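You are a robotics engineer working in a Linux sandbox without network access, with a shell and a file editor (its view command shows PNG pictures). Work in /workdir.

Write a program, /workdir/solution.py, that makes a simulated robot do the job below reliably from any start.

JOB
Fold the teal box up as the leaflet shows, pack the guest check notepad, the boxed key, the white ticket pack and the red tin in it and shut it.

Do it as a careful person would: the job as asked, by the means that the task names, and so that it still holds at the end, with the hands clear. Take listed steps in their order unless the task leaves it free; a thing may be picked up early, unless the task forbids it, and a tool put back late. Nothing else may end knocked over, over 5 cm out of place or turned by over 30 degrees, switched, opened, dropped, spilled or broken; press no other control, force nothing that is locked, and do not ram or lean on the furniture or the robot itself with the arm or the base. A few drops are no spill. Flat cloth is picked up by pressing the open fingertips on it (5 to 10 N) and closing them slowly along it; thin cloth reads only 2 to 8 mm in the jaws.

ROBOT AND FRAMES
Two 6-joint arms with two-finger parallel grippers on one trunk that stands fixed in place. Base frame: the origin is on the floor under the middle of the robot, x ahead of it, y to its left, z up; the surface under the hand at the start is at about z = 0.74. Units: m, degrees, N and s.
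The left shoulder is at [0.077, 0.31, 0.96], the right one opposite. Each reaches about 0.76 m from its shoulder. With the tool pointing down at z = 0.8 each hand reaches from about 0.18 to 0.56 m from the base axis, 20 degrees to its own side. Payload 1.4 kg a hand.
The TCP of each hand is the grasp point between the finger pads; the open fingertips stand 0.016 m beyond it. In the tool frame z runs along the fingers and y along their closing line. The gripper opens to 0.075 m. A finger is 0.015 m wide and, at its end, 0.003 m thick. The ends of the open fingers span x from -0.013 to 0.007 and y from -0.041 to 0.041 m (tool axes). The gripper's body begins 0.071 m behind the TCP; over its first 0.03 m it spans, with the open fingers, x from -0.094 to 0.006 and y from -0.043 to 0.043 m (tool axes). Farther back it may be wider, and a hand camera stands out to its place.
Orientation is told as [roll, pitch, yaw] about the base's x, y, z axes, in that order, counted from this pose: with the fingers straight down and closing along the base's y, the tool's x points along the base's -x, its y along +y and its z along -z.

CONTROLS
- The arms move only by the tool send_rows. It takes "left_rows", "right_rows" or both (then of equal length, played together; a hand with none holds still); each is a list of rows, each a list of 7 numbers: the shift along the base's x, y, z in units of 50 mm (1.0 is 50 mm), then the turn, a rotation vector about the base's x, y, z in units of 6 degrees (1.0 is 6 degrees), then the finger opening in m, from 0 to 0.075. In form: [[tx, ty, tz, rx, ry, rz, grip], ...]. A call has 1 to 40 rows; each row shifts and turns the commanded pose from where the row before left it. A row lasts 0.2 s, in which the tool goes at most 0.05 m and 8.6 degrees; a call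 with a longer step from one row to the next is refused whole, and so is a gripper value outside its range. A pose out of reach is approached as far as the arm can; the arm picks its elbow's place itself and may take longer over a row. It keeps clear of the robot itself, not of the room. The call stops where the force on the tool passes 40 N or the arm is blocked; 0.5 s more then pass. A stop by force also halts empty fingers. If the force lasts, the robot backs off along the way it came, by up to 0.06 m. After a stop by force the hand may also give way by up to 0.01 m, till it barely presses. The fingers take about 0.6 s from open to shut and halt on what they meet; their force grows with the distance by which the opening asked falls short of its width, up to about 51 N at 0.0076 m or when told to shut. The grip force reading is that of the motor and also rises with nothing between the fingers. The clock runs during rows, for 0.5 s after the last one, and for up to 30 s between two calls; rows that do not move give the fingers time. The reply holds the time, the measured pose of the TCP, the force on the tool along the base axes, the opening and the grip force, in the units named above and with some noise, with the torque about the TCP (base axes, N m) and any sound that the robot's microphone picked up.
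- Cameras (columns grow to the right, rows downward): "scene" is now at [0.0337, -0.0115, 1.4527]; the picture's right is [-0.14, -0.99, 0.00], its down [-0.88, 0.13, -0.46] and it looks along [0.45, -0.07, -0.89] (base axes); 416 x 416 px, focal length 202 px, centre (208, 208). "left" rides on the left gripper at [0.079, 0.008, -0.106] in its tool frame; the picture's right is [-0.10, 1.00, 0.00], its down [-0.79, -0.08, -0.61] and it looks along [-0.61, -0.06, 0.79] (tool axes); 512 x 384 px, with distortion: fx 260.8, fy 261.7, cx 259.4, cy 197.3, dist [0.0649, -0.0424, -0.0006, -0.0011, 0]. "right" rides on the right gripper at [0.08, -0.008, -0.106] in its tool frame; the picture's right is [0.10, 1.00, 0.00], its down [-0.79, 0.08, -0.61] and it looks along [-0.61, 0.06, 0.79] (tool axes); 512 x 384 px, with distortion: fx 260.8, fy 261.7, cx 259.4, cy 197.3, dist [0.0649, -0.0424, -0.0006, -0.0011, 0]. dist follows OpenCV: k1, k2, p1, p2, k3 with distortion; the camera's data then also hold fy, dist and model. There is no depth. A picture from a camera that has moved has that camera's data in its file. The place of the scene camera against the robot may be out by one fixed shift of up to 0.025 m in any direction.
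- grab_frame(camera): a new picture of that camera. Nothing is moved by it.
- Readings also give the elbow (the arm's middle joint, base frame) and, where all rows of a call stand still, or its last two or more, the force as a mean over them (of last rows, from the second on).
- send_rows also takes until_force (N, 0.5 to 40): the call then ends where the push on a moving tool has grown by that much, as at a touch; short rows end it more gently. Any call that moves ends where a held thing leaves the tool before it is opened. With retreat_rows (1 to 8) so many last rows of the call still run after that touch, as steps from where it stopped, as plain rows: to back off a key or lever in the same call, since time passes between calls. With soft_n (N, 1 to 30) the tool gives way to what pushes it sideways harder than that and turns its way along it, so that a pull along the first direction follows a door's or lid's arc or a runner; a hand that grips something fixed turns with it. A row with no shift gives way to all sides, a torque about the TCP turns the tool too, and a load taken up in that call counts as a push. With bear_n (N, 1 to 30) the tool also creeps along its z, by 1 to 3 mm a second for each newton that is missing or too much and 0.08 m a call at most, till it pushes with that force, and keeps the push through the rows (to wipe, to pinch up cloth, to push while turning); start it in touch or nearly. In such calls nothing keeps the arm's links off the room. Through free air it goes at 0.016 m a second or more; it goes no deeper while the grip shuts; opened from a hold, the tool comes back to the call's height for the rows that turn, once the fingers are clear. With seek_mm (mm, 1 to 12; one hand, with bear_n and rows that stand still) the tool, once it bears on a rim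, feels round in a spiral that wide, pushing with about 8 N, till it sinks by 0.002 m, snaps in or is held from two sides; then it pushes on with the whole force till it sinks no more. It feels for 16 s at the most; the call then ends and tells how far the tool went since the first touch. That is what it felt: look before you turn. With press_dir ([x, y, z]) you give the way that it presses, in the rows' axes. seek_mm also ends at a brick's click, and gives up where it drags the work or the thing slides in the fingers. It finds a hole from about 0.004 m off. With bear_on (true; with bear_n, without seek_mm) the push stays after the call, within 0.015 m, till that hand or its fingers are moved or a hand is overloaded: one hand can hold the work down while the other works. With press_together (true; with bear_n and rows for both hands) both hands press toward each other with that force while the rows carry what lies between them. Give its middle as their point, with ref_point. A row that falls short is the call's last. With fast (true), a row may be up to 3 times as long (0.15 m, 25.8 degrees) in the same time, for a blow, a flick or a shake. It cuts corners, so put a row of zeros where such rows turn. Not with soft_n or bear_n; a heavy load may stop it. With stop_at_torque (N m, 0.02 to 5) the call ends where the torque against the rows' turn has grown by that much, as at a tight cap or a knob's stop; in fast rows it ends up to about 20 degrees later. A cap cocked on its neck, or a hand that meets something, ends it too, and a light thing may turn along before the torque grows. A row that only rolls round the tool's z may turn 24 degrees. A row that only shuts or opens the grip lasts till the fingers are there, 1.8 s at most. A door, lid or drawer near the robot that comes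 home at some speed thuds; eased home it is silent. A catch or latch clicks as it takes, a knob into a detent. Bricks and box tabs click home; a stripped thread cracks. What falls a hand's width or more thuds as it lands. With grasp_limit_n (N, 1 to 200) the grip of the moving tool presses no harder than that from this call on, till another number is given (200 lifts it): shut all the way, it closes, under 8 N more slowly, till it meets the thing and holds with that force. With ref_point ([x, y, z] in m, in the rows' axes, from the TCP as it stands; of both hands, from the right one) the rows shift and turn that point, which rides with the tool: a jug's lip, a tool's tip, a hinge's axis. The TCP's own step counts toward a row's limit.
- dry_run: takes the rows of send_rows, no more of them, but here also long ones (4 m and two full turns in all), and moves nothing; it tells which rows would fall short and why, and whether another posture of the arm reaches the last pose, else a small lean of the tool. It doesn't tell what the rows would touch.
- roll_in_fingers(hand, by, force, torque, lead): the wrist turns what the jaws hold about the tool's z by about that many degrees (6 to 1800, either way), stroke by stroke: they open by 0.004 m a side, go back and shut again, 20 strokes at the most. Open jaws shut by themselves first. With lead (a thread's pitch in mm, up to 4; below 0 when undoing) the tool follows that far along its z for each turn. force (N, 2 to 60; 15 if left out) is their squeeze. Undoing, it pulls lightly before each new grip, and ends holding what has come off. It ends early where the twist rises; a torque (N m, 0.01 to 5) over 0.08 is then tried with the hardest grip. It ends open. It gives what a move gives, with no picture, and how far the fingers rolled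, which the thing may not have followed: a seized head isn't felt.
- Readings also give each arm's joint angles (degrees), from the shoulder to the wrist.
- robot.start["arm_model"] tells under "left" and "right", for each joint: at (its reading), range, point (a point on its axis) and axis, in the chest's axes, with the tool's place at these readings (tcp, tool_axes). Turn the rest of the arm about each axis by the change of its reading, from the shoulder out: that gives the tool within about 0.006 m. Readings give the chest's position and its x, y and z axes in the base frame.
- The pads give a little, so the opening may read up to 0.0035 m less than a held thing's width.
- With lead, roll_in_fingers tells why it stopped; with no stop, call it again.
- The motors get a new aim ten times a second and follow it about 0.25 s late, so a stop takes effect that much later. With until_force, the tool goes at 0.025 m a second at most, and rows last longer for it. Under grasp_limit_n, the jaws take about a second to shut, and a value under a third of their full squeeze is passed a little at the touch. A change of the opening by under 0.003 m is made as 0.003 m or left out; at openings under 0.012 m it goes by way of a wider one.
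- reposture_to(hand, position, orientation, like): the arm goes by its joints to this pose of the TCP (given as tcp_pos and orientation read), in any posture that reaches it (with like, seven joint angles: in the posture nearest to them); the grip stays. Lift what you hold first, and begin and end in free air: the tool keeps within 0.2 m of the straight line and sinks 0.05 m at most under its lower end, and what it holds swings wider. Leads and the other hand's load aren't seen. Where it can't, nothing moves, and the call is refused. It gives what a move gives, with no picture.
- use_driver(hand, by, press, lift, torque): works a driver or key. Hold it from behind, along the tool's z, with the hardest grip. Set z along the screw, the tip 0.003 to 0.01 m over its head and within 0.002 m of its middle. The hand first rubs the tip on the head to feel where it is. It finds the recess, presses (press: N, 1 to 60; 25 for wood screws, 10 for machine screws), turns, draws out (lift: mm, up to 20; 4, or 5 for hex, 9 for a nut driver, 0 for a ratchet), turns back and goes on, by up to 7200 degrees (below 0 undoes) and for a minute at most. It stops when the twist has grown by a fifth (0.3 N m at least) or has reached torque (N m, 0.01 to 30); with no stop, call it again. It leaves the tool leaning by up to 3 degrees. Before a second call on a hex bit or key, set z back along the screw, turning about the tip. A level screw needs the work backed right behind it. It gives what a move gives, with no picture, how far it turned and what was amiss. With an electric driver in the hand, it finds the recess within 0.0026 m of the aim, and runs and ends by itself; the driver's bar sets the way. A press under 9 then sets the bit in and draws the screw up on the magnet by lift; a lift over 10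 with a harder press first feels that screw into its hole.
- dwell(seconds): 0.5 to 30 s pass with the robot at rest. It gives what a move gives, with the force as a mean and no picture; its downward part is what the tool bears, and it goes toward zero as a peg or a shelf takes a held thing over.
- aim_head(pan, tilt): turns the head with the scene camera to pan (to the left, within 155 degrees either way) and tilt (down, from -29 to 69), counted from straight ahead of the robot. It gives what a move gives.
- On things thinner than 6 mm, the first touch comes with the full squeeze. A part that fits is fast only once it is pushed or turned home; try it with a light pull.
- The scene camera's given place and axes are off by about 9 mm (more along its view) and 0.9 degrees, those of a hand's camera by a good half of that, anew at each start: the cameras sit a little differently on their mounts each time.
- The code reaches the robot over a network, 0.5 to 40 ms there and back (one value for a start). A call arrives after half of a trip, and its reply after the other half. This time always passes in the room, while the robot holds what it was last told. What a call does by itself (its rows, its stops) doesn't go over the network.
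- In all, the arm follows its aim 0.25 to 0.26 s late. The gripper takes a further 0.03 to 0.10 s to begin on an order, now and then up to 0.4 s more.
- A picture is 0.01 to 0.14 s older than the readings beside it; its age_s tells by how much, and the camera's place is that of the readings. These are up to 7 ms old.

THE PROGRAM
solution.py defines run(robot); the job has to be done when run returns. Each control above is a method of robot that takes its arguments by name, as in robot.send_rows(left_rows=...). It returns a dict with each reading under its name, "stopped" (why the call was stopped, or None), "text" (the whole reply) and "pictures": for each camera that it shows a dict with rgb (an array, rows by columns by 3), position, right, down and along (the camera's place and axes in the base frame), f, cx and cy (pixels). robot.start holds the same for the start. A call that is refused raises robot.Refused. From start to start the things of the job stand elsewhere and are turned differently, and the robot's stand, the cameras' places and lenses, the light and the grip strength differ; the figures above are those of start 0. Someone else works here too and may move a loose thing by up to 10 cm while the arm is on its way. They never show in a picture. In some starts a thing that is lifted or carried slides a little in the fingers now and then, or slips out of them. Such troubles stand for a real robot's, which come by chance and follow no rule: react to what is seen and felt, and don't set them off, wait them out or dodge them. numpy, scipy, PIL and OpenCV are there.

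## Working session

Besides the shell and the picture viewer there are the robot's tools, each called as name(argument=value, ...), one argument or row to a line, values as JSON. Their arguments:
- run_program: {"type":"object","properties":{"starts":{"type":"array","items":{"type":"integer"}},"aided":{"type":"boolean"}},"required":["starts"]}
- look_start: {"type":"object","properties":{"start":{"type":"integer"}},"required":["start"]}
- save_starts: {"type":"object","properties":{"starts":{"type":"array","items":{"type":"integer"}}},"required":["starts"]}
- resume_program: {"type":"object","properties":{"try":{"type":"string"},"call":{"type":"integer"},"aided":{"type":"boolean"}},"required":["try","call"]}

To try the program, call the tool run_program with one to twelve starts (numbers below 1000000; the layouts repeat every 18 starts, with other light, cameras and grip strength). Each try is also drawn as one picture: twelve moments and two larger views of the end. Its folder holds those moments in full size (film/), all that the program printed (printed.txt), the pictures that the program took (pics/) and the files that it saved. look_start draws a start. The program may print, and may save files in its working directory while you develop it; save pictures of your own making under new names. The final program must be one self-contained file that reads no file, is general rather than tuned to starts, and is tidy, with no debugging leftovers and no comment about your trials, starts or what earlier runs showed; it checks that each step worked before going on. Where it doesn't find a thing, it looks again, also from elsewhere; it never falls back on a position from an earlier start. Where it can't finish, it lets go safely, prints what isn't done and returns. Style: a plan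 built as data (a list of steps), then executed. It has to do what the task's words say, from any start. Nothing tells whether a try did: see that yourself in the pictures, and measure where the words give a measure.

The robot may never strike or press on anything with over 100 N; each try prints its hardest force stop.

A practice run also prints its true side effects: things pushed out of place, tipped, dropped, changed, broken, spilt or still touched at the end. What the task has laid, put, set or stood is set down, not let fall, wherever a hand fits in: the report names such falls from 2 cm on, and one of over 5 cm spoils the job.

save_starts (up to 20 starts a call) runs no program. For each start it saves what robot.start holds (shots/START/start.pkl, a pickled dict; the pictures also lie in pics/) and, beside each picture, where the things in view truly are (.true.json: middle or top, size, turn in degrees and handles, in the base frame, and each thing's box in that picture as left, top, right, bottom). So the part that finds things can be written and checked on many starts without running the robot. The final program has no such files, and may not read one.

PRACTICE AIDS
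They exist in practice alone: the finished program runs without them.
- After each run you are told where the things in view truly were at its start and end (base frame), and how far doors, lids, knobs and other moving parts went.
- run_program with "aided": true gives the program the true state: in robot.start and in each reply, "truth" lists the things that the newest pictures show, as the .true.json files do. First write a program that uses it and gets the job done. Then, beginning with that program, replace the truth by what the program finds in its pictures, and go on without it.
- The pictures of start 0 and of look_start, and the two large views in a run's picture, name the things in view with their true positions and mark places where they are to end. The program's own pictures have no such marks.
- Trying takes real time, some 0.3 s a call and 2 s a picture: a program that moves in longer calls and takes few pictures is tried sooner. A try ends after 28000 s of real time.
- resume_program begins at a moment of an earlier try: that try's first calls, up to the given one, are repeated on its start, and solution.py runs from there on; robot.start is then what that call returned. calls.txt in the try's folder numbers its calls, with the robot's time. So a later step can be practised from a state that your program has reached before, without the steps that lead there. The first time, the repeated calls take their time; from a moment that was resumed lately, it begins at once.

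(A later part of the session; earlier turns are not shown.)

```bash
cd /workdir && cat src/pack.py src/shut.py src/plan.py
```

```text
# Where the things go: two on the floor of the box, the small ones on top of them.
SLOTS = {NOTEPAD: (0, .033, CARD), KEY: (0, -.025, CARD), TICKETS: (0, -.025, CARD + THICK), TIN: (0, .033, CARD + THICK)}


def top_points(name):
    length, width = SIZES[name]
    return block(np.linspace(-.5, .5, int(length / .01) + 2) * length, np.linspace(-.5, .5, 4) * width, (THICK,))


def inside(box, T):
    x, y, _ = apply(inv(box.T), T[:3, 3])
    return box.angles['front'] > 80 and abs(x) < HX and abs(y) < HY


def stowed(box, name, T):
    """Whether a thing lies in the tray and leaves room for the wings and the flap."""
    x, y, _ = apply(inv(box.T) @ T, top_points(name)).T
    return inside(box, T) and abs(x).max() < .092 and -.061 < y.min() and y.max() < HY + .004


def spot(job, name, view, middle, span):
    """Looks for a thing near a point, on the table and in the tray. Notes where it is, and tells whether it was seen."""
    table, mat, box = job.rig.table, job.mats[view.camera], job.box
    cell = .003 if view.camera == 'scene' else .002

    def in_tray(points):
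        return (abs(apply(inv(box.T), points)[..., :2]) < (HX - .012, HY - .012)).all(-1) & (box.angles['front'] > 80)

    def on_table(points):
        return (table.inset(points) > -.005) & ~table.read(table.clutter, points) & ~in_tray(points)

    finds = [find_thing(view, mat, name, np.array([*middle[:2], TABLE]), span, cell, on_table)]
    if box.angles['front'] > 80:
        T, score = find_thing(view, mat, name, box.T[:3, 3] + SLOTS[name][2] * EZ, HX, cell, in_tray)
        finds.append((T, score + .25))
    T, score = max(finds, key=lambda find: find[1])
    note('spot', job, name, view, finds)
    if score > .75:
        job.things[name] = T
    return score > .75


def locate(job, name):
    """Finds a thing anywhere on the table, from one pose of the head after the other."""
    rig = job.rig
    rig.park(*HANDS)
    for pan, tilt in HEAD_POSES:
        rig.aim_head(pan, tilt)
        if spot(job, name, rig.look('scene'), (.48, -.08), .42):
            return job.things[name]
    raise Failed(f'the {name} was not found')


def grip_ways(name, hand):
    """The ways to take a thing across its width, in its own frame."""
    spare = max(SIZES[name][0] / 2 - .022, 0)
    for slant, along, spin in itertools.product((0, 10, -10, 20, -20, 30), {0, -spare / 2, spare / 2}, range(0, 360, 30 if name == TIN else 180)):
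        G = tip_pose(rot(EZ, spin) @ rot(EY, -slant) @ DOWN, [along, 0, .002 + .007 * np.sin(np.radians(abs(slant)))])
        yield Way(slant, hand, [G, shifted(G, .06 * EZ)], abs(slant) / 5 + 200 * abs(along))


def drag_ways(hand):
    """The ways to set the fingertips on a thing's top, in its own frame."""
    for slant, spin in itertools.product((10, 25, 35, 42, 48), range(0, 360, 15)):
        G = tip_pose(rot(EZ, spin) @ rot(EY, -slant) @ DOWN, [0, 0, THICK + .003])
        yield Way(slant, hand, [G, shifted(G, .06 * EZ)], slant / 5)


def around(job, name):
    """Points of the box and of the other things."""
    return np.vstack([rim_points(job.box, above=.008)] + [apply(T, top_points(n)) for n, T in job.things.items() if n != name])


def open_spots(job, name, box_places, margin):
    """Places on the table for a thing that keep off the other things and off the box at all these places."""
    table = job.rig.table
    spots = np.array([level(x, y, yaw) for x in np.arange(table.front + .04, .62, .025)
                      for y in np.arange(-.16, table.left - .03, .025) for yaw in range(0, 360, 30)])
    points = apply_all(spots, top_points(name))
    taken = table.distance([job.box.at(T).corners(n) for T in box_places for n in NAMES] + [footprint(n, T) for n, T in job.things.items() if n != name])
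    return spots[(table.read(taken, points).min(1) > margin) & (table.inset(points).min(1) > .015) & (table.clearance(points).min(1) > .02)]


def plan_carry(job, name, goals, worths):
    """The best way to carry a thing to one of the goals, and that goal; or None."""
    start, points, width = job.things[name], around(job, name), SIZES[name][1]
    options = []
    for way in (way for hand in HANDS for way in grip_ways(name, hand) if len(goals)):
        first = job.merit(way, start[None])[0]
        if first > -50 and clear_of(points, start @ way.poses, opening(name)) > 0:
            merits = np.minimum(job.merit(way, goals), first) + worths
            options += [(merits[k], way, goals[k]) for k in np.argsort(-merits)[:6] if merits[k] > -50]
    for merit, way, goal in sorted(options, key=lambda option: -option[0]):
        if clear_of(points, [shifted(goal @ way.poses[0], z * EZ) for z in (0, .03, .06)], width + .006) > -4:
            note('carry', job, name, merit, way, goal)
            return way, goal


def opening(name):
    return min(SIZES[name][1] + .024, OPEN)


def fly(job, hand, T, **options):
    """Takes a hand to a pose, as low as the box lets it."""
    rims = rim_points(job.box)
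    track = np.array(job.rig.route(hand, T, TABLE + .07))[:, :2, 3]
    near = np.linalg.norm(rims[:, None, :2] - track, axis=2).min(1) < .13
    job.rig.travel({hand: T}, height=rims[near, 2].max(initial=TABLE + .025) + .05, rest=2, **options)


def approach(job, name, way, gap):
    """Brings the hand over a thing and looks again. Gives the pose to go down to, or None if the thing is no longer there."""
    rig, hand, before = job.rig, way.hand, job.things[name]
    rig.park(*(other for other in HANDS if other != hand))
    fly(job, hand, before @ way.poses[1], grip={hand: gap})
    if not spot(job, name, rig.look(hand), before[:3, 3], .12):
        return None
    change = inv(before) @ job.things[name]
    turn = 0 if name == TIN else (yaw_of(change) + 90) % 180 - 90
    if np.linalg.norm(change[:2, 3]) > .04 or abs(turn) > 15:
        return None
    ahead = unit(way.poses[0][:3, 0] * (1, 1, 0))
    doubtful = np.clip(np.dot(change[:3, 3], ahead), *np.array([-.001, .001]) * abs(way.how))
    job.things[name] = before @ frame(rot(EZ, turn), change[:3, 3] - doubtful * ahead)
    return job.things[name] @ way.poses[0]


def lower(job, hand, T, beyond):
    job.rig.move({hand: [shifted(T, .015 * EZ)]}, step=.025)
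    job.rig.move({hand: [shifted(T, -beyond * EZ)]}, step=.006, rest=2)


def set_down(job, name, way, goal):
    rig, hand, T = job.rig, way.hand, goal @ way.poses[0]
    fly(job, hand, shifted(T, .06 * EZ))
    if rig.gap(hand) < SIZES[name][1] - .006:
        return False
    lower(job, hand, T, .006)
    rig.move({}, grip={hand: min(rig.gap(hand) + .009, OPEN)}, rest=1)
    job.things[name] = goal
    rig.move({hand: [shifted(T, z * EZ) for z in (.02, .09)]}, step=.03, rest=2)
    return spot(job, name, rig.look(hand), goal[:3, 3], .08)


def carry(job, name, way, goal):
    """Picks a thing up and sets it down at the goal. Tells whether it is known where the thing lies afterwards."""
    rig, hand, width = job.rig, way.hand, SIZES[name][1]
    T = approach(job, name, way, opening(name))
    if T is None:
        return False
    start = job.things[name]
    rig.move({hand: [shifted(T, .05 * EZ)]})
    lower(job, hand, T, .002)
    rig.move({}, grip={hand: 0}, grasp_limit_n=25, rest=2)
    if abs(rig.gap(hand) - width + .001) > .005:
        rig.move({}, grip={hand: opening(name)}, rest=1)
        return False
    try:
        return set_down(job, name, way, goal)
    except Failed:
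        if abs(rig.gap(hand) - width + .001) < .005:
            set_down(job, name, way, start)
        raise


def drag(job, name):
    """Draws a thing that no hand can grip, with the fingertips on its top, to where one can."""
    rig, table, start = job.rig, job.rig.table, job.things[name]
    taken = table.distance([job.box.corners(n) for n in NAMES] + [footprint(n, T) for n, T in job.things.items() if n != name])
    goals = np.array([shifted(start, [*polar(far, bearing), 0]) for far in (.03, .06, .09, .12, .16) for bearing in range(0, 360, 15)])
    swept = np.concatenate([apply_all(start + share * (goals - start), top_points(name)) for share in (.33, .66, 1)], axis=1)
    room = np.minimum(table.read(taken, swept).min(1), table.clearance(swept[:, -len(top_points(name)):]).min(1))
    worths = np.max([job.merit(way, goals) for hand in HANDS for way in grip_ways(name, hand)], 0) + 300 * np.minimum(room, .025)
    worths -= 20 * np.linalg.norm((goals - start)[:, :2, 3], axis=1) + 100 * (table.inset(goals[:, :3, 3]) < .04)
    goal = goals[worths.argmax()]
    ways = [Way(way, way.hand, [*start @ way.poses, goal @ way.poses[0]], way.cost, clear_of(around(job, name), start @ way.poses, .016))
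            for hand in HANDS for way in drag_ways(hand)]
    way = job.choose(ways, f'the {name}')
    T = approach(job, name, way, .016)
    if T is not None:
        lower(job, way.hand, T, .003)
        path = [shifted(T, share * (goal - start)[:3, 3] - .003 * EZ) for share in np.linspace(0, 1, 6)]
        rig.move({way.hand: [loaded(way.hand, P, 4 * unit((goal - start)[:3, 3]) - 7 * EZ) for P in path]}, step=.012, rest=2)
        rig.move({way.hand: [shifted(rig.pose(way.hand), z * EZ) for z in (0, .07)]})
    return False


def shift_thing(job, name, *choices):
    """Carries a thing to the first choice of (goals, their worths) that can be reached, or else draws it nearer."""
    plan = next(filter(None, (plan_carry(job, name, *choice()) for choice in choices)), None)
    if not (carry(job, name, *plan) if plan else drag(job, name)):
        locate(job, name)


def clear_away(job, box_places):
    """Sets aside the things that lie on the box or too near it at any of these places."""
    table = job.rig.table
    swept = table.distance([job.box.at(T).corners(n) for T in box_places for n in NAMES])

    def in_the_way(name):
        return name in job.loose_things() and table.read(swept, apply(job.things[name], top_points(name))).min() < .004

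    def aside():
        spots = open_spots(job, name, [job.box.T, *box_places], .018)
        return spots, 60 * np.minimum(table.read(swept, spots[:, :3, 3]), .12) - 10 * np.linalg.norm((spots - job.things[name])[:, :2, 3], axis=1)

    for name in filter(in_the_way, SLOTS):
        locate(job, name)
        for _ in range(4):
            if in_the_way(name):
                shift_thing(job, name, aside)
        job.rig.park(*HANDS)
        job.observe()


def slots(box, name):
    return np.array([box.T @ frame(rot(EZ, turn), SLOTS[name]) for turn in range(0, 360, 30 if name == TIN else 180)])


def pack_ways(box, name):
    return [Way(way, 'right', slot @ way.poses, way.cost) for slot in slots(box, name) for way in grip_ways(name, 'right') if way.cost < 3]


def pack(job, name):
    """Puts a thing in the box, by way of a place between the arms if the hand that reaches it does not reach the box."""
    def home():
        return slots(job.box, name), 0

    def between():
        spots = open_spots(job, name, [job.box.T], .035)
        spots = spots[spots[:, 1, 3] < .13]
        ways = {way.how for way in pack_ways(job.box, name) if job.merit(way)[0] > 0}
        onward = np.max([np.full(len(spots), -99)] + [job.merit(way, spots) for way in ways], 0)
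        tall = rim_points(job.box, above=.03)
        return spots, onward + 100 * np.minimum(np.linalg.norm(spots[:, None, :2, 3] - tall[:, :2], axis=2).min(1), .15)

    locate(job, name)
    job.observe()
    for _ in range(8):
        if stowed(job.box, name, job.things[name]):
            return
        shift_thing(job, name, home, between)
    raise Failed(f'the {name} did not get into the box')


LID = LID_END - LID_Y
SHUT = {'back': 89, 'lid': 91, 'flap': 88}
AJAR = {'back': 84, 'lid': 60}


def on_lid(lid, radius, down=0.0, flap=90, back=90):
    """(outward, up) from the front wall's crease: a spot on the lid's outside, or so far down the flap's."""
    way = 180 - back - lid
    place = np.array([-2 * HY, 0]) + polar(LID_Y - HY, 180 - back) + polar(radius, way)
    return place + (polar(down, way - flap) + polar(CARD / 2, way - flap + 90) if down else polar(CARD / 2, way + 90))


def push_path(s, box):
    """One fingertip goes down behind the lid and pushes it up and over, till the flap nears the front wall."""
    if box.angles['back'] > 60:
        return [s.pose(5, on_lid(63, .122) + (0, up), -OPEN / 2) for up in (.06, 0)]
    behind = on_lid(0, LID, back=box.angles['back']) - (.015, .015)
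    way = [(45, 2, .125, 15), (65, 4, .122, 15), (88, 8, .122, 10), (90, 30, .122, 8), (90, 48, .122, 5), (90, 63, .122, 5)]
    return [s.pose(15, behind + (0, up), -OPEN / 2) for up in (.06, 0)] + [s.pose(lean, on_lid(lid, r, back=back), -OPEN / 2) for back, lid, r, lean in way]


def tuck_path(s, box):
    """One fingertip stays on the lid while the other bends the flap in, leads it behind the front wall and lets go."""
    way = [(63, .119, 45, .034), (63, .116, 62, .036), (63, .112, 85, .036), (63, .108, 110, .032),
           (64, .106, 124, .030), (72, .106, 124, .028), (80, .106, 118, .022)]
    if box.angles['flap'] < 45:
        way.insert(0, (63, .122, 10, .036))
    tips = [(on_lid(63, .122), on_lid(63, .122) + polar(OPEN, 5))]
    tips += [(on_lid(lid, r), on_lid(lid, LID, down, flap)) for lid, r, flap, down in way]
    tips += [(on_lid(80, .106), outer) for outer in ((.003, .068), (.02, .086))]
    spans = [s.spanning(*pair) for a, b in zip(tips, tips[1:]) for pair in np.linspace(a, b, 5)[1:]]
    return [s.pose(lean, place) for lean, place, _ in spans], [gap for _, _, gap in spans]


def shut_ways(box):
    for slant, flip in itertools.product((0, 15, -15, 25, -25, 32), (1, -1)):
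        s = Stance(box, 'front', 0, slant, flip)
        yield Way(s, 'right', push_path(s, box) + tuck_path(s, box)[0][::2], abs(slant) / 5)


def brace_ways(box):
    """The left hand's fingertips behind the back wall, so that the box cannot give way."""
    for lean, flip in itertools.product((45, 50, 53, 38), (1, -1)):
        point = apply(box.T, [0, HY + .001 + .006 * np.cos(np.radians(lean)), .04])
        T = tip_pose(box.T[:3, :3] @ rot(EX, -lean) @ axes(-EZ, flip * EY), point)
        poses = [shifted(T, box.T[:3, :3] @ [0, .035, .015]), T]
        yield Way(poses, 'left', poses, abs(lean - 50) / 10 + (flip < 0))


def lay_ready(job):
    """Lays the box where it can be both packed and shut."""
    arrange(job, pack_ways(job.box, KEY), shut_ways(job.box), brace_ways(job.box))


def shut(job):
    rig = job.rig
    if job.box.angles['lid'] > 82:
        return
    rig.park('left')
    s = job.choose(shut_ways(job.box), 'the lid')
    path, (tuck, gaps) = push_path(s, job.box), tuck_path(s, job.box)
    rig.travel({'right': path[0]}, grip={'right': OPEN}, height=TABLE + .2)
    job.expect(AJAR, {'back': 70, 'lid': 30}, {**AJAR, 'flap': 25}, SHUT)
    job.right(path[1:], step=.015, rest=1)
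    trace(job, s, 'pushed', True)
    away, behind = job.choose(brace_ways(job.box), 'the back wall')
    rig.travel({'left': away}, grip={'left': .06}, height=TABLE + .08)
    rig.move({'left': [behind]}, step=.015, rest=1)
    for k in range(0, len(tuck), 4):
        job.right(tuck[k:k + 4], gaps[k:k + 4], rest=2, grasp_limit_n=200)
        trace(job, s, 'tuck', True)
    lowering = [s.pose(12, on_lid(lid, .106), -gaps[-1] / 2) for lid in (84, 91)]
    job.right(lowering, step=.005, rest=2)
    rig.call('dwell', seconds=15)
    trace(job, s, 'lowered', True)
    job.right([shifted(lowering[-1], up * EZ) for up in (.01, .09)], step=.01, rest=2)
    rig.move({'left': [away]})
    rig.park('left')
    rig.call('dwell', seconds=10)
    job.observe('right')
    rig.park('right')
    if job.box.angles['lid'] < 82:
        raise Failed('the lid did not stay shut')


def survey(job):
    """Calibrates on the flat box, then maps the table and finds the things."""
    rig = job.rig
    job.box, views = calibrate(rig)
    job.mats = {camera: mat_colour(views[camera], job.box) for camera in views}
    rig.table = Table(views['scene'][-1], job.mats['scene'], job.box)
    for name in SLOTS:
        if not spot(job, name, views['scene'][-1], (.48, 0), .36):
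            locate(job, name)
    rig.table.mark_obstacles(job.things)


def let_go(job):
    """Opens the hands where they are, draws them back from the work and parks them."""
    rig = job.rig
    for hand in ('right', 'left'):
        if rig.pose(hand)[2, 3] < TABLE + .17:
            rig.move({hand: [rig.pose(hand)]}, grip={hand: min(rig.gap(hand) + .02, OPEN)}, rest=2)
            back = rig.pose(hand) @ frame(None, -.03 * EZ)
            rig.move({hand: [back, shifted(back, .04 * EZ)]}, step=.02)
        try:
            rig.park(hand)
        except Failed:
            rig.call('reposture_to', hand=hand, position=rig.park_pose(hand)[:3, 3].tolist(), orientation=[0, 0, 30 * SIDE[hand]])
            rig.aim[hand] = rig.read_pose(hand)


PLAN = [('find the box and the things', survey, ()),
        ('fold up the sides', fold_sides, ()),
        ('loosen the inner wall', loosen_inner_wall, ()),
        ('turn in the ears', fold_ears, ()),
        ('fold up the front wall and roll the inner wall over the ears', fold_front, ()),
        ('fold up the first wing', fold_panel, ('wing-',)),
        ('fold up the second wing', fold_panel, ('wing+',)),
        ('fold up the flap', fold_panel, ('flap',)),
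        ('fold up the back wall', fold_back, ()),
        ('seat the front wall', seat_ridge, ()),
        ('lay the box ready for packing', lay_ready, ()),
        *((f'pack the {name}', pack, (name,)) for name in SLOTS),
        ('shut the lid', shut, ())]
ATTEMPTS = 4


def carry_out(job, step, arguments):
    """Does a step. After a failure the hands let go, the box is looked at anew and the step is tried again."""
    for attempt in range(ATTEMPTS):
        try:
            if attempt:
                let_go(job)
            if attempt and job.mats:
                job.observe()
            return step(job, *arguments)
        except Failed as failure:
            note('failed', job, failure)
            if attempt == ATTEMPTS - 1:
                raise


def run(robot):
    job = Job(robot)
    for k, (_, step, arguments) in enumerate(PLAN):
        try:
            carry_out(job, step, arguments)
        except Failed as failure:
            print(f'Stopped: {failure}. Not done: ' + '; '.join(what for what, _, _ in PLAN[k:]) + '.')
            with contextlib.suppress(Failed):
                let_go(job)
            return
    print('The box is folded, packed and shut.')
```

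```bash
cd /workdir && cat src/kin.py src/body.py src/cam.py src/box.py
```

```text
import contextlib
import functools
import itertools
import re

import numpy as np
import cv2
from scipy import ndimage
from scipy.optimize import least_squares
from scipy.spatial import ConvexHull
from scipy.spatial.transform import Rotation as Rot

HANDS = ('left', 'right')
SIDE = {'left': 1.0, 'right': -1.0}
DOWN = np.diag([-1.0, 1.0, -1.0])
EX, EY, EZ = np.eye(3)
TABLE = 0.74


def unit(v):
    v = np.asarray(v, float)
    return v / np.linalg.norm(v)


def rot(axis, deg):
    return Rot.from_rotvec(unit(axis) * np.radians(deg)).as_matrix()


def frame(R=None, p=(0, 0, 0)):
    T = np.eye(4)
    if R is not None:
        T[:3, :3] = R
    T[:3, 3] = p
    return T


def inv(T):
    return frame(T[:3, :3].T, -T[:3, :3].T @ T[:3, 3])


def apply(T, pts):
    return np.asarray(pts, float) @ T[:3, :3].T + T[:3, 3]


def apply_all(frames, pts):
    """Each of the points in each of the frames."""
    return pts @ np.swapaxes(frames[..., :3, :3], -1, -2) + frames[..., None, :3, 3]


def about(axis, point, deg):
    R = rot(axis, deg)
    return frame(R, np.asarray(point) - R @ point)


def shifted(T, d):
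    return frame(T[:3, :3], T[:3, 3] + d)


def turn_between(A, B):
    return np.degrees(Rot.from_matrix(B[:3, :3] @ A[:3, :3].T).as_rotvec())


def blend(A, B, s):
    R = Rot.from_rotvec(np.radians(turn_between(A, B)) * s).as_matrix() @ A[:3, :3]
    return frame(R, A[:3, 3] + s * (B[:3, 3] - A[:3, 3]))


def axes(z, x):
    """Tool axes with the fingers along z and the camera side toward x."""
    z = unit(z)
    x = unit(np.asarray(x, float) - z * np.dot(x, z))
    return np.column_stack([x, np.cross(z, x), z])


# Arm geometry with the joints, counted from the elbow-square posture, at zero.
UPPER, FORE, WRIST, TCP_FROM_WRIST = 0.264, np.array([0.245, 0.06]), 0.074, np.array([0.044, 0, 0.1663])
Q_ZERO = np.array([0, 0, 90, 90, 90, 0.0])
Q_RANGE = np.array([[-148, 173], [-88, 118], [22, 175], [-88, 88], [2, 178], [-118, 118.0]])


def joint_lines(hand):
    s = SIDE[hand]
    points = np.array([[.06, .3 * s, .92], [.08, .3 * s, .96], [.08, .3 * s, 1.224],
                       [.325, .3 * s, 1.284], [.325, .3 * s, 1.21], [.325, .3 * s, 1.21]])
    return points, np.array([-s * EZ, EY, EY, EY, s * EX, s * EZ])


def link_frames(hand, q):
    T, out = np.eye(4), []
    for p, a, d in zip(*joint_lines(hand), np.asarray(q) - Q_ZERO):
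        T = T @ about(a, p, d)
        out.append(T)
    return out


def forward(hand, q):
    """Tool poses for joint angles."""
    s = SIDE[hand]
    pan, upper, bend, wrist, roll, spin = np.moveaxis(np.radians(q - Q_ZERO), -1, 0)
    pan, fore, pitch = -s * pan, upper + bend, upper + bend + wrist
    r = .02 + UPPER * np.sin(upper) + FORE[0] * np.cos(fore) + FORE[1] * np.sin(fore) - WRIST * np.sin(pitch)
    z = .96 + UPPER * np.cos(upper) - FORE[0] * np.sin(fore) + FORE[1] * np.cos(fore) - WRIST * np.cos(pitch)
    T = np.zeros((*np.shape(r), 4, 4)) + frame(DOWN)
    for (i, j), angle in (((0, 1), s * spin), ((1, 2), s * roll), ((2, 0), pitch), ((0, 1), pan)):
        cos, sin = np.cos(angle)[..., None], np.sin(angle)[..., None]
        T[..., i, :], T[..., j, :] = cos * T[..., i, :] - sin * T[..., j, :], sin * T[..., i, :] + cos * T[..., j, :]
    T[..., :3, 3] = np.stack([.06 + r * np.cos(pan), .3 * s + r * np.sin(pan), z], -1) + T[..., :3, :3] @ TCP_FROM_WRIST
    return T


def inverse(hand, T):
    """Joint angles for tool poses, in degrees. Beyond its reach the elbow is given as more than straight."""
    s = SIDE[hand]
    x, y, z = np.moveaxis(T[..., :3, 3] - T[..., :3, :3] @ TCP_FROM_WRIST - [.06, .3 * s, .96], -1, 0)
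    pan = np.arctan2(y, x)
    M = np.moveaxis(T[..., :3, :3] @ DOWN, (-2, -1), (0, 1))
    ahead, across = np.cos(pan) * M[0] + np.sin(pan) * M[1], np.cos(pan) * M[1] - np.sin(pan) * M[0]
    pitch, roll, spin = np.arctan2(ahead[2], M[2, 2]), -np.arcsin(np.clip(across[2], -1, 1)), np.arctan2(across[0], across[1])
    r, z = np.hypot(x, y) - 0.02 + WRIST * np.sin(pitch), z + WRIST * np.cos(pitch)
    d, fore = np.hypot(r, z), np.hypot(*FORE)
    upper = np.arctan2(r, z) - np.arccos(np.clip((UPPER ** 2 + d * d - fore ** 2) / (2 * UPPER * d), -1, 1))
    bend = np.arccos(np.clip((d * d - UPPER ** 2 - fore ** 2) / (2 * UPPER * fore), -1, 1)) - np.arctan2(*FORE)
    bend = bend - 10 * np.maximum(d - UPPER - fore, 0)
    return np.degrees(np.stack([-s * pan, upper, bend, pitch - upper - bend, s * roll, s * spin], -1)) + Q_ZERO


def level(x, y, yaw):
    """A frame that lies on the table."""
    return frame(rot(EZ, yaw), [x, y, TABLE])


def yaw_of(T):
    return np.degrees(np.arctan2(T[1, 0], T[0, 0]))


OPEN, TIP = 0.075, 0.016
FINGER_PARTS = 8
STIFFNESS = np.array([80, 80, 80, 10, 10, 10.0])


def tip_pose(R, point, y=0.0):
    """The tool pose that has the end of the fingers, y off their middle, at a point."""
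    return frame(R, np.asarray(point) - R @ np.array([0, y, TIP]))


def block(xs, ys, zs):
    return np.array([[x, y, z] for x in xs for y in ys for z in zs])


def loaded(hand, T, force, spot=(0, 0, TIP)):
    """The pose to ask for so that the soft arm, standing at T, presses there with a spot of its hand."""
    q = inverse(hand, T)
    nudged = apply_all(forward(hand, q + np.vstack([np.zeros(6), .01 * np.eye(6)])), np.array([spot]))[:, 0]
    give = np.degrees((nudged[1:] - nudged[0]) @ force / np.radians(.01) / STIFFNESS)
    depth = np.linalg.norm((nudged[1:] - nudged[0]).T @ give / .01)
    return forward(hand, q + give / max(1, abs(give).max() / 11, depth / .08)) @ inv(forward(hand, q)) @ T


HAND_EXTREMES = np.vstack([[.084, 0, -.122], block((-.005,), (-.043, .043), (-.016,)),
                           block((-.086, 0), (-.055, .055), (-.06,)), block((-.041,), (-.018, .018), (-.171,))])


def off_trunk(hand, T):
    """By how many millimetres the hand keeps off the beam that carries the arms, and off its own shoulder."""
    x, y, z = np.moveaxis(apply_all(T, HAND_EXTREMES), -1, 0)
    return 1000 * np.minimum(np.maximum(x - .182, z - .887), np.maximum(np.hypot(x - .06, y - .3 * SIDE[hand]) - .088, z - 1.03)).min(-1)


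def joint_room(hand, T, offsets=0.0, spare=0.0):
    """By how many degrees poses keep within the arm's limits, or by how many millimetres beyond a spare off the robot itself."""
    q = inverse(hand, T) - offsets
    limits = np.minimum(q - Q_RANGE[:, 0], Q_RANGE[:, 1] - q).min(-1)
    return np.min([limits, 77 - q[..., 0], 197 - q[..., 2] - abs(q[..., 3]), off_trunk(hand, forward(hand, q)) - spare], 0)


def hand_parts(gap):
    """Corners of the convex parts of a hand, in its tool frame."""
    slices = [(.016, -.005, .003), (0, -.016, .0045), (-.025, -.041, .012), (-.05, -.062, .026), (-.069, -.062, .026)]
    fingers = [np.vstack([block((x, .007), (s * gap / 2, s * (gap / 2 + thick)), (z,)) for z, x, thick in pair])
               for s in (-1, 1) for pair in zip(slices, slices[1:])]
    return fingers + [block((-.094, .007), (-.045, .045), (-.069, -.10)), block((-.08, -.008), (-.036, .036), (-.10, -.2)),
                      block((-.01, .075), (-.012, .012), (-.11, -.135)), block((.062, .102), (-.03, .03), (-.095, -.135))]


def arm_parts(hand, q, gap):
    """Corners of the convex parts of a whole arm, in the base frame."""
    links, (points, _) = link_frames(hand, q), joint_lines(hand)
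    shoulder, elbow, wrist, _, hub = (apply(links[j], points[j]) for j in (1, 2, 3, 4, 5))
    motor = apply(links[3], points[4] + [.07, 0, 0])
    ball = np.vstack([np.eye(3), -np.eye(3), block((-.6, .6), (-.6, .6), (-.6, .6))])
    rods = [np.vstack([a + ball * r, b + ball * r])
            for a, b, r in ((shoulder, elbow, .055), (elbow, wrist, .06), (wrist, hub, .05), (hub, motor, .045))]
    return [apply(forward(hand, q), part) for part in hand_parts(gap)] + rods


HAND_OUTLINE = np.vstack([block((0,), (-.04, .04), (TIP,)), block((-.094, .007), (-.045, .045), (-.069,)),
                          block((.102,), (-.03, .03), (-.095, -.135)), block((-.08,), (-.036, .036), (-.2,))])


@functools.lru_cache(None)
def hand_faces(gap):
    return [ConvexHull(part).equations for part in hand_parts(gap)]


def hand_clearance(T, gap, points):
    """About how far the hand keeps from a cloud of points."""
    P = apply(inv(T), points)
    P = P[np.linalg.norm(P - [0, 0, -.09], axis=1) < .17]
    return min((P @ E[:, :3].T + E[:, 3]).max(1).min() for E in hand_faces(round(gap, 3))) if len(P) else .03


def clear_of(points, poses, gap):
    """By how many millimetres the hand keeps off the points, and its body off the table, in all these poses."""
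    return 1000 * min(min(hand_clearance(T, gap, points), apply(T, HAND_OUTLINE[2:])[:, 2].min() - TABLE - .012) for T in poses)


class View:
    """A picture with its lens, the place of its camera and the pixels that the arms leave free."""

    def __init__(self, pic):
        self.rgb = np.ascontiguousarray(pic['rgb'])
        self.f = np.array([pic['f'], pic.get('fy') or pic['f']], float)
        self.c = np.array([pic['cx'], pic['cy']], float) - 0.5
        self.dist = np.zeros(5) if pic.get('dist') is None else np.array(pic['dist'], float)
        R = np.column_stack([pic['right'], pic['down'], pic['along']])
        self.T = frame(Rot.from_matrix(R).as_matrix(), pic['position'])
        self.free = np.zeros(self.rgb.shape[:2], np.uint8)
        self.free[2:-2, 2:-2] = 1
        self.smooth = cv2.GaussianBlur(self.rgb.astype(np.float32), (0, 0), 0.7)
        r, g, b = np.moveaxis(self.smooth, 2, 0)
        self.teal = (g + b - 2 * r) / (r + g + b + 20)
        self.light = np.log(g + 10)

    def pixels(self, P):
        """Pixels of points given in the camera's own axes."""
        z = np.maximum(P[..., 2], 1e-3)
        x, y = np.clip(P[..., 0] / z, -30, 30), np.clip(P[..., 1] / z, -30, 30)
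        k1, k2, p1, p2, k3 = self.dist
        r2 = np.minimum(x * x + y * y, 2.0)
        g = 1 + r2 * (k1 + r2 * (k2 + r2 * k3))
        u = np.stack([x * g + 2 * p1 * x * y + p2 * (r2 + 2 * x * x), y * g + p1 * (r2 + 2 * y * y) + 2 * p2 * x * y], -1)
        return np.where(P[..., 2:] > 1e-3, u * self.f + self.c, -1e4)

    def project(self, pts):
        return self.pixels(apply(inv(self.T), pts))

    def hide(self, parts, margin):
        """Marks the pixels that convex bodies cover as not free."""
        for part in parts:
            P = apply(inv(self.T), part)
            near, far = P[P[:, 2] <= .02], P[P[:, 2] > .02]
            if len(far):
                cuts = [a + (b - a) * (.02 - a[2]) / (b[2] - a[2]) for a in near for b in far]
                hull = cv2.convexHull(self.pixels(np.vstack([far, *cuts])).astype(np.int32))
                cv2.fillConvexPoly(self.free, hull, 0)
                cv2.polylines(self.free, [hull], True, 0, 2 * margin)


def sample(image, uv):
    uv = uv.astype(np.float32)
    return cv2.remap(image, uv[..., 0], uv[..., 1], cv2.INTER_LINEAR)


def grid(T, xs, ys):
    """Points of a frame's plane: rows along its x, columns along its y."""
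    X, Y = np.meshgrid(xs, ys, indexing='ij')
    return apply(T, np.stack([X, Y, 0 * X], -1))


# The box, in its own frame: origin under the middle of the floor panel, y toward the lid, z up.
CARD = 0.002
HX, HY, WALL = 0.101, 0.0745, 0.055
EAR_Y, EAR_END = 0.0722, 0.1313
LID_Y, LID_END, LID_X = 0.1297, 0.2716, 0.0973
TOP_Y, INNER_Y, INNER_END = -0.1296, -0.134, -0.1873
WING_X, FLAP_END = 0.1455, 0.3195


def _panels():
    """name: (parent, point on the crease, axis of the crease, outline as it lies flat)."""
    def strip(x0, y0, x1, y1):
        return [(-x0, y0), (x0, y0), (x1, y1), (-x1, y1)]
    P = {'floor': (None, (0, 0), EZ, strip(HX, -HY, HX, HY)),
         'front': ('floor', (0, -HY), -EX, strip(HX, -HY, HX, TOP_Y)),
         'top': ('front', (0, TOP_Y), -EX, strip(.099, TOP_Y, .099, INNER_Y)),
         'inner': ('top', (0, INNER_Y), -EX, strip(.0985, INNER_Y, .0955, INNER_END)),
         'back': ('floor', (0, HY), EX, strip(HX, HY, HX, LID_Y)),
         'lid': ('back', (0, LID_Y), EX, strip(LID_X, LID_Y, LID_X, LID_END)),
         'flap': ('lid', (0, LID_END), EX, strip(.094, LID_END, .081, FLAP_END))}
    wing = [(LID_X, .1335), (.1135, .1405), (.126, .1535), (.137, .170), (WING_X, .189), (WING_X, .2487), (LID_X, .2675)]
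    ear = [(.1035, EAR_Y), (.1545, EAR_Y), (.1545, .113), (.144, EAR_END), (.1035, EAR_END)]
    for s, n in ((-1, '-'), (1, '+')):
        P['side' + n] = ('floor', (s * HX, 0), -s * EY, [(s * HX, -EAR_Y), (s * .156, -EAR_Y), (s * .156, EAR_Y), (s * HX, EAR_Y)])
        P['wing' + n] = ('lid', (s * LID_X, 0), -s * EY, [(s * x, y) for x, y in wing])
        for t, e in ((-1, 'front ear'), (1, 'back ear')):
            P[e + n] = ('side' + n, (0, t * EAR_Y), t * EX, [(s * x, t * y) for x, y in ear])
    return {name: (parent, np.array([*point, CARD / 2]), axis, np.array(outline))
            for name, (parent, point, axis, outline) in P.items()}


PANELS = _panels()
NAMES = list(PANELS)


def carried_by(name):
    """The creases between a panel and the floor."""
    return [] if name == 'floor' else [name] + carried_by(PANELS[name][0])


def depth_inside(outline, xy):
    """How far points lie inside a convex outline; below zero outside it."""
    along = np.roll(outline, -1, 0) - outline
    inward = np.column_stack([-along[:, 1], along[:, 0]]) / np.linalg.norm(along, axis=1)[:, None]
    inward *= np.sign(np.dot(outline.mean(0) - outline[0], inward[0]))
    return (xy @ inward.T - (outline * inward).sum(1)).min(-1)


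class Box:
    """Where the box lies and how far each of its creases is bent."""

    def __init__(self, T, angles=None):
        self.T = T
        self.angles = dict.fromkeys(NAMES[1:], 0.0) if angles is None else dict(angles)
        self.frames = {'floor': T}
        for name, (parent, point, axis, _) in list(PANELS.items())[1:]:
            self.frames[name] = self.frames[parent] @ about(axis, point, self.angles[name])

    def bent(self, angles):
        return Box(self.T, {**self.angles, **angles})

    def at(self, T):
        return Box(T, self.angles)

    def corners(self, name):
        outline = PANELS[name][3]
        return apply(self.frames[name], np.column_stack([outline, np.full(len(outline), CARD / 2)]))

    def hides(self, eye, pts, slack=0.004):
        """Which points have card between them and the eye."""
        hidden = np.zeros(len(pts), bool)
        far = np.linalg.norm(pts - eye, axis=1)
        for name, F in self.frames.items():
            e, P = apply(inv(F), eye), apply(inv(F), pts)
            s = (CARD / 2 - e[2]) / (P[:, 2] - e[2] + 1e-12)
            hidden |= (s > 0) & ((1 - s) * far > slack) & (depth_inside(PANELS[name][3], e[:2] + s[:, None] * (P - e)[:, :2]) > 0)
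        return hidden
```

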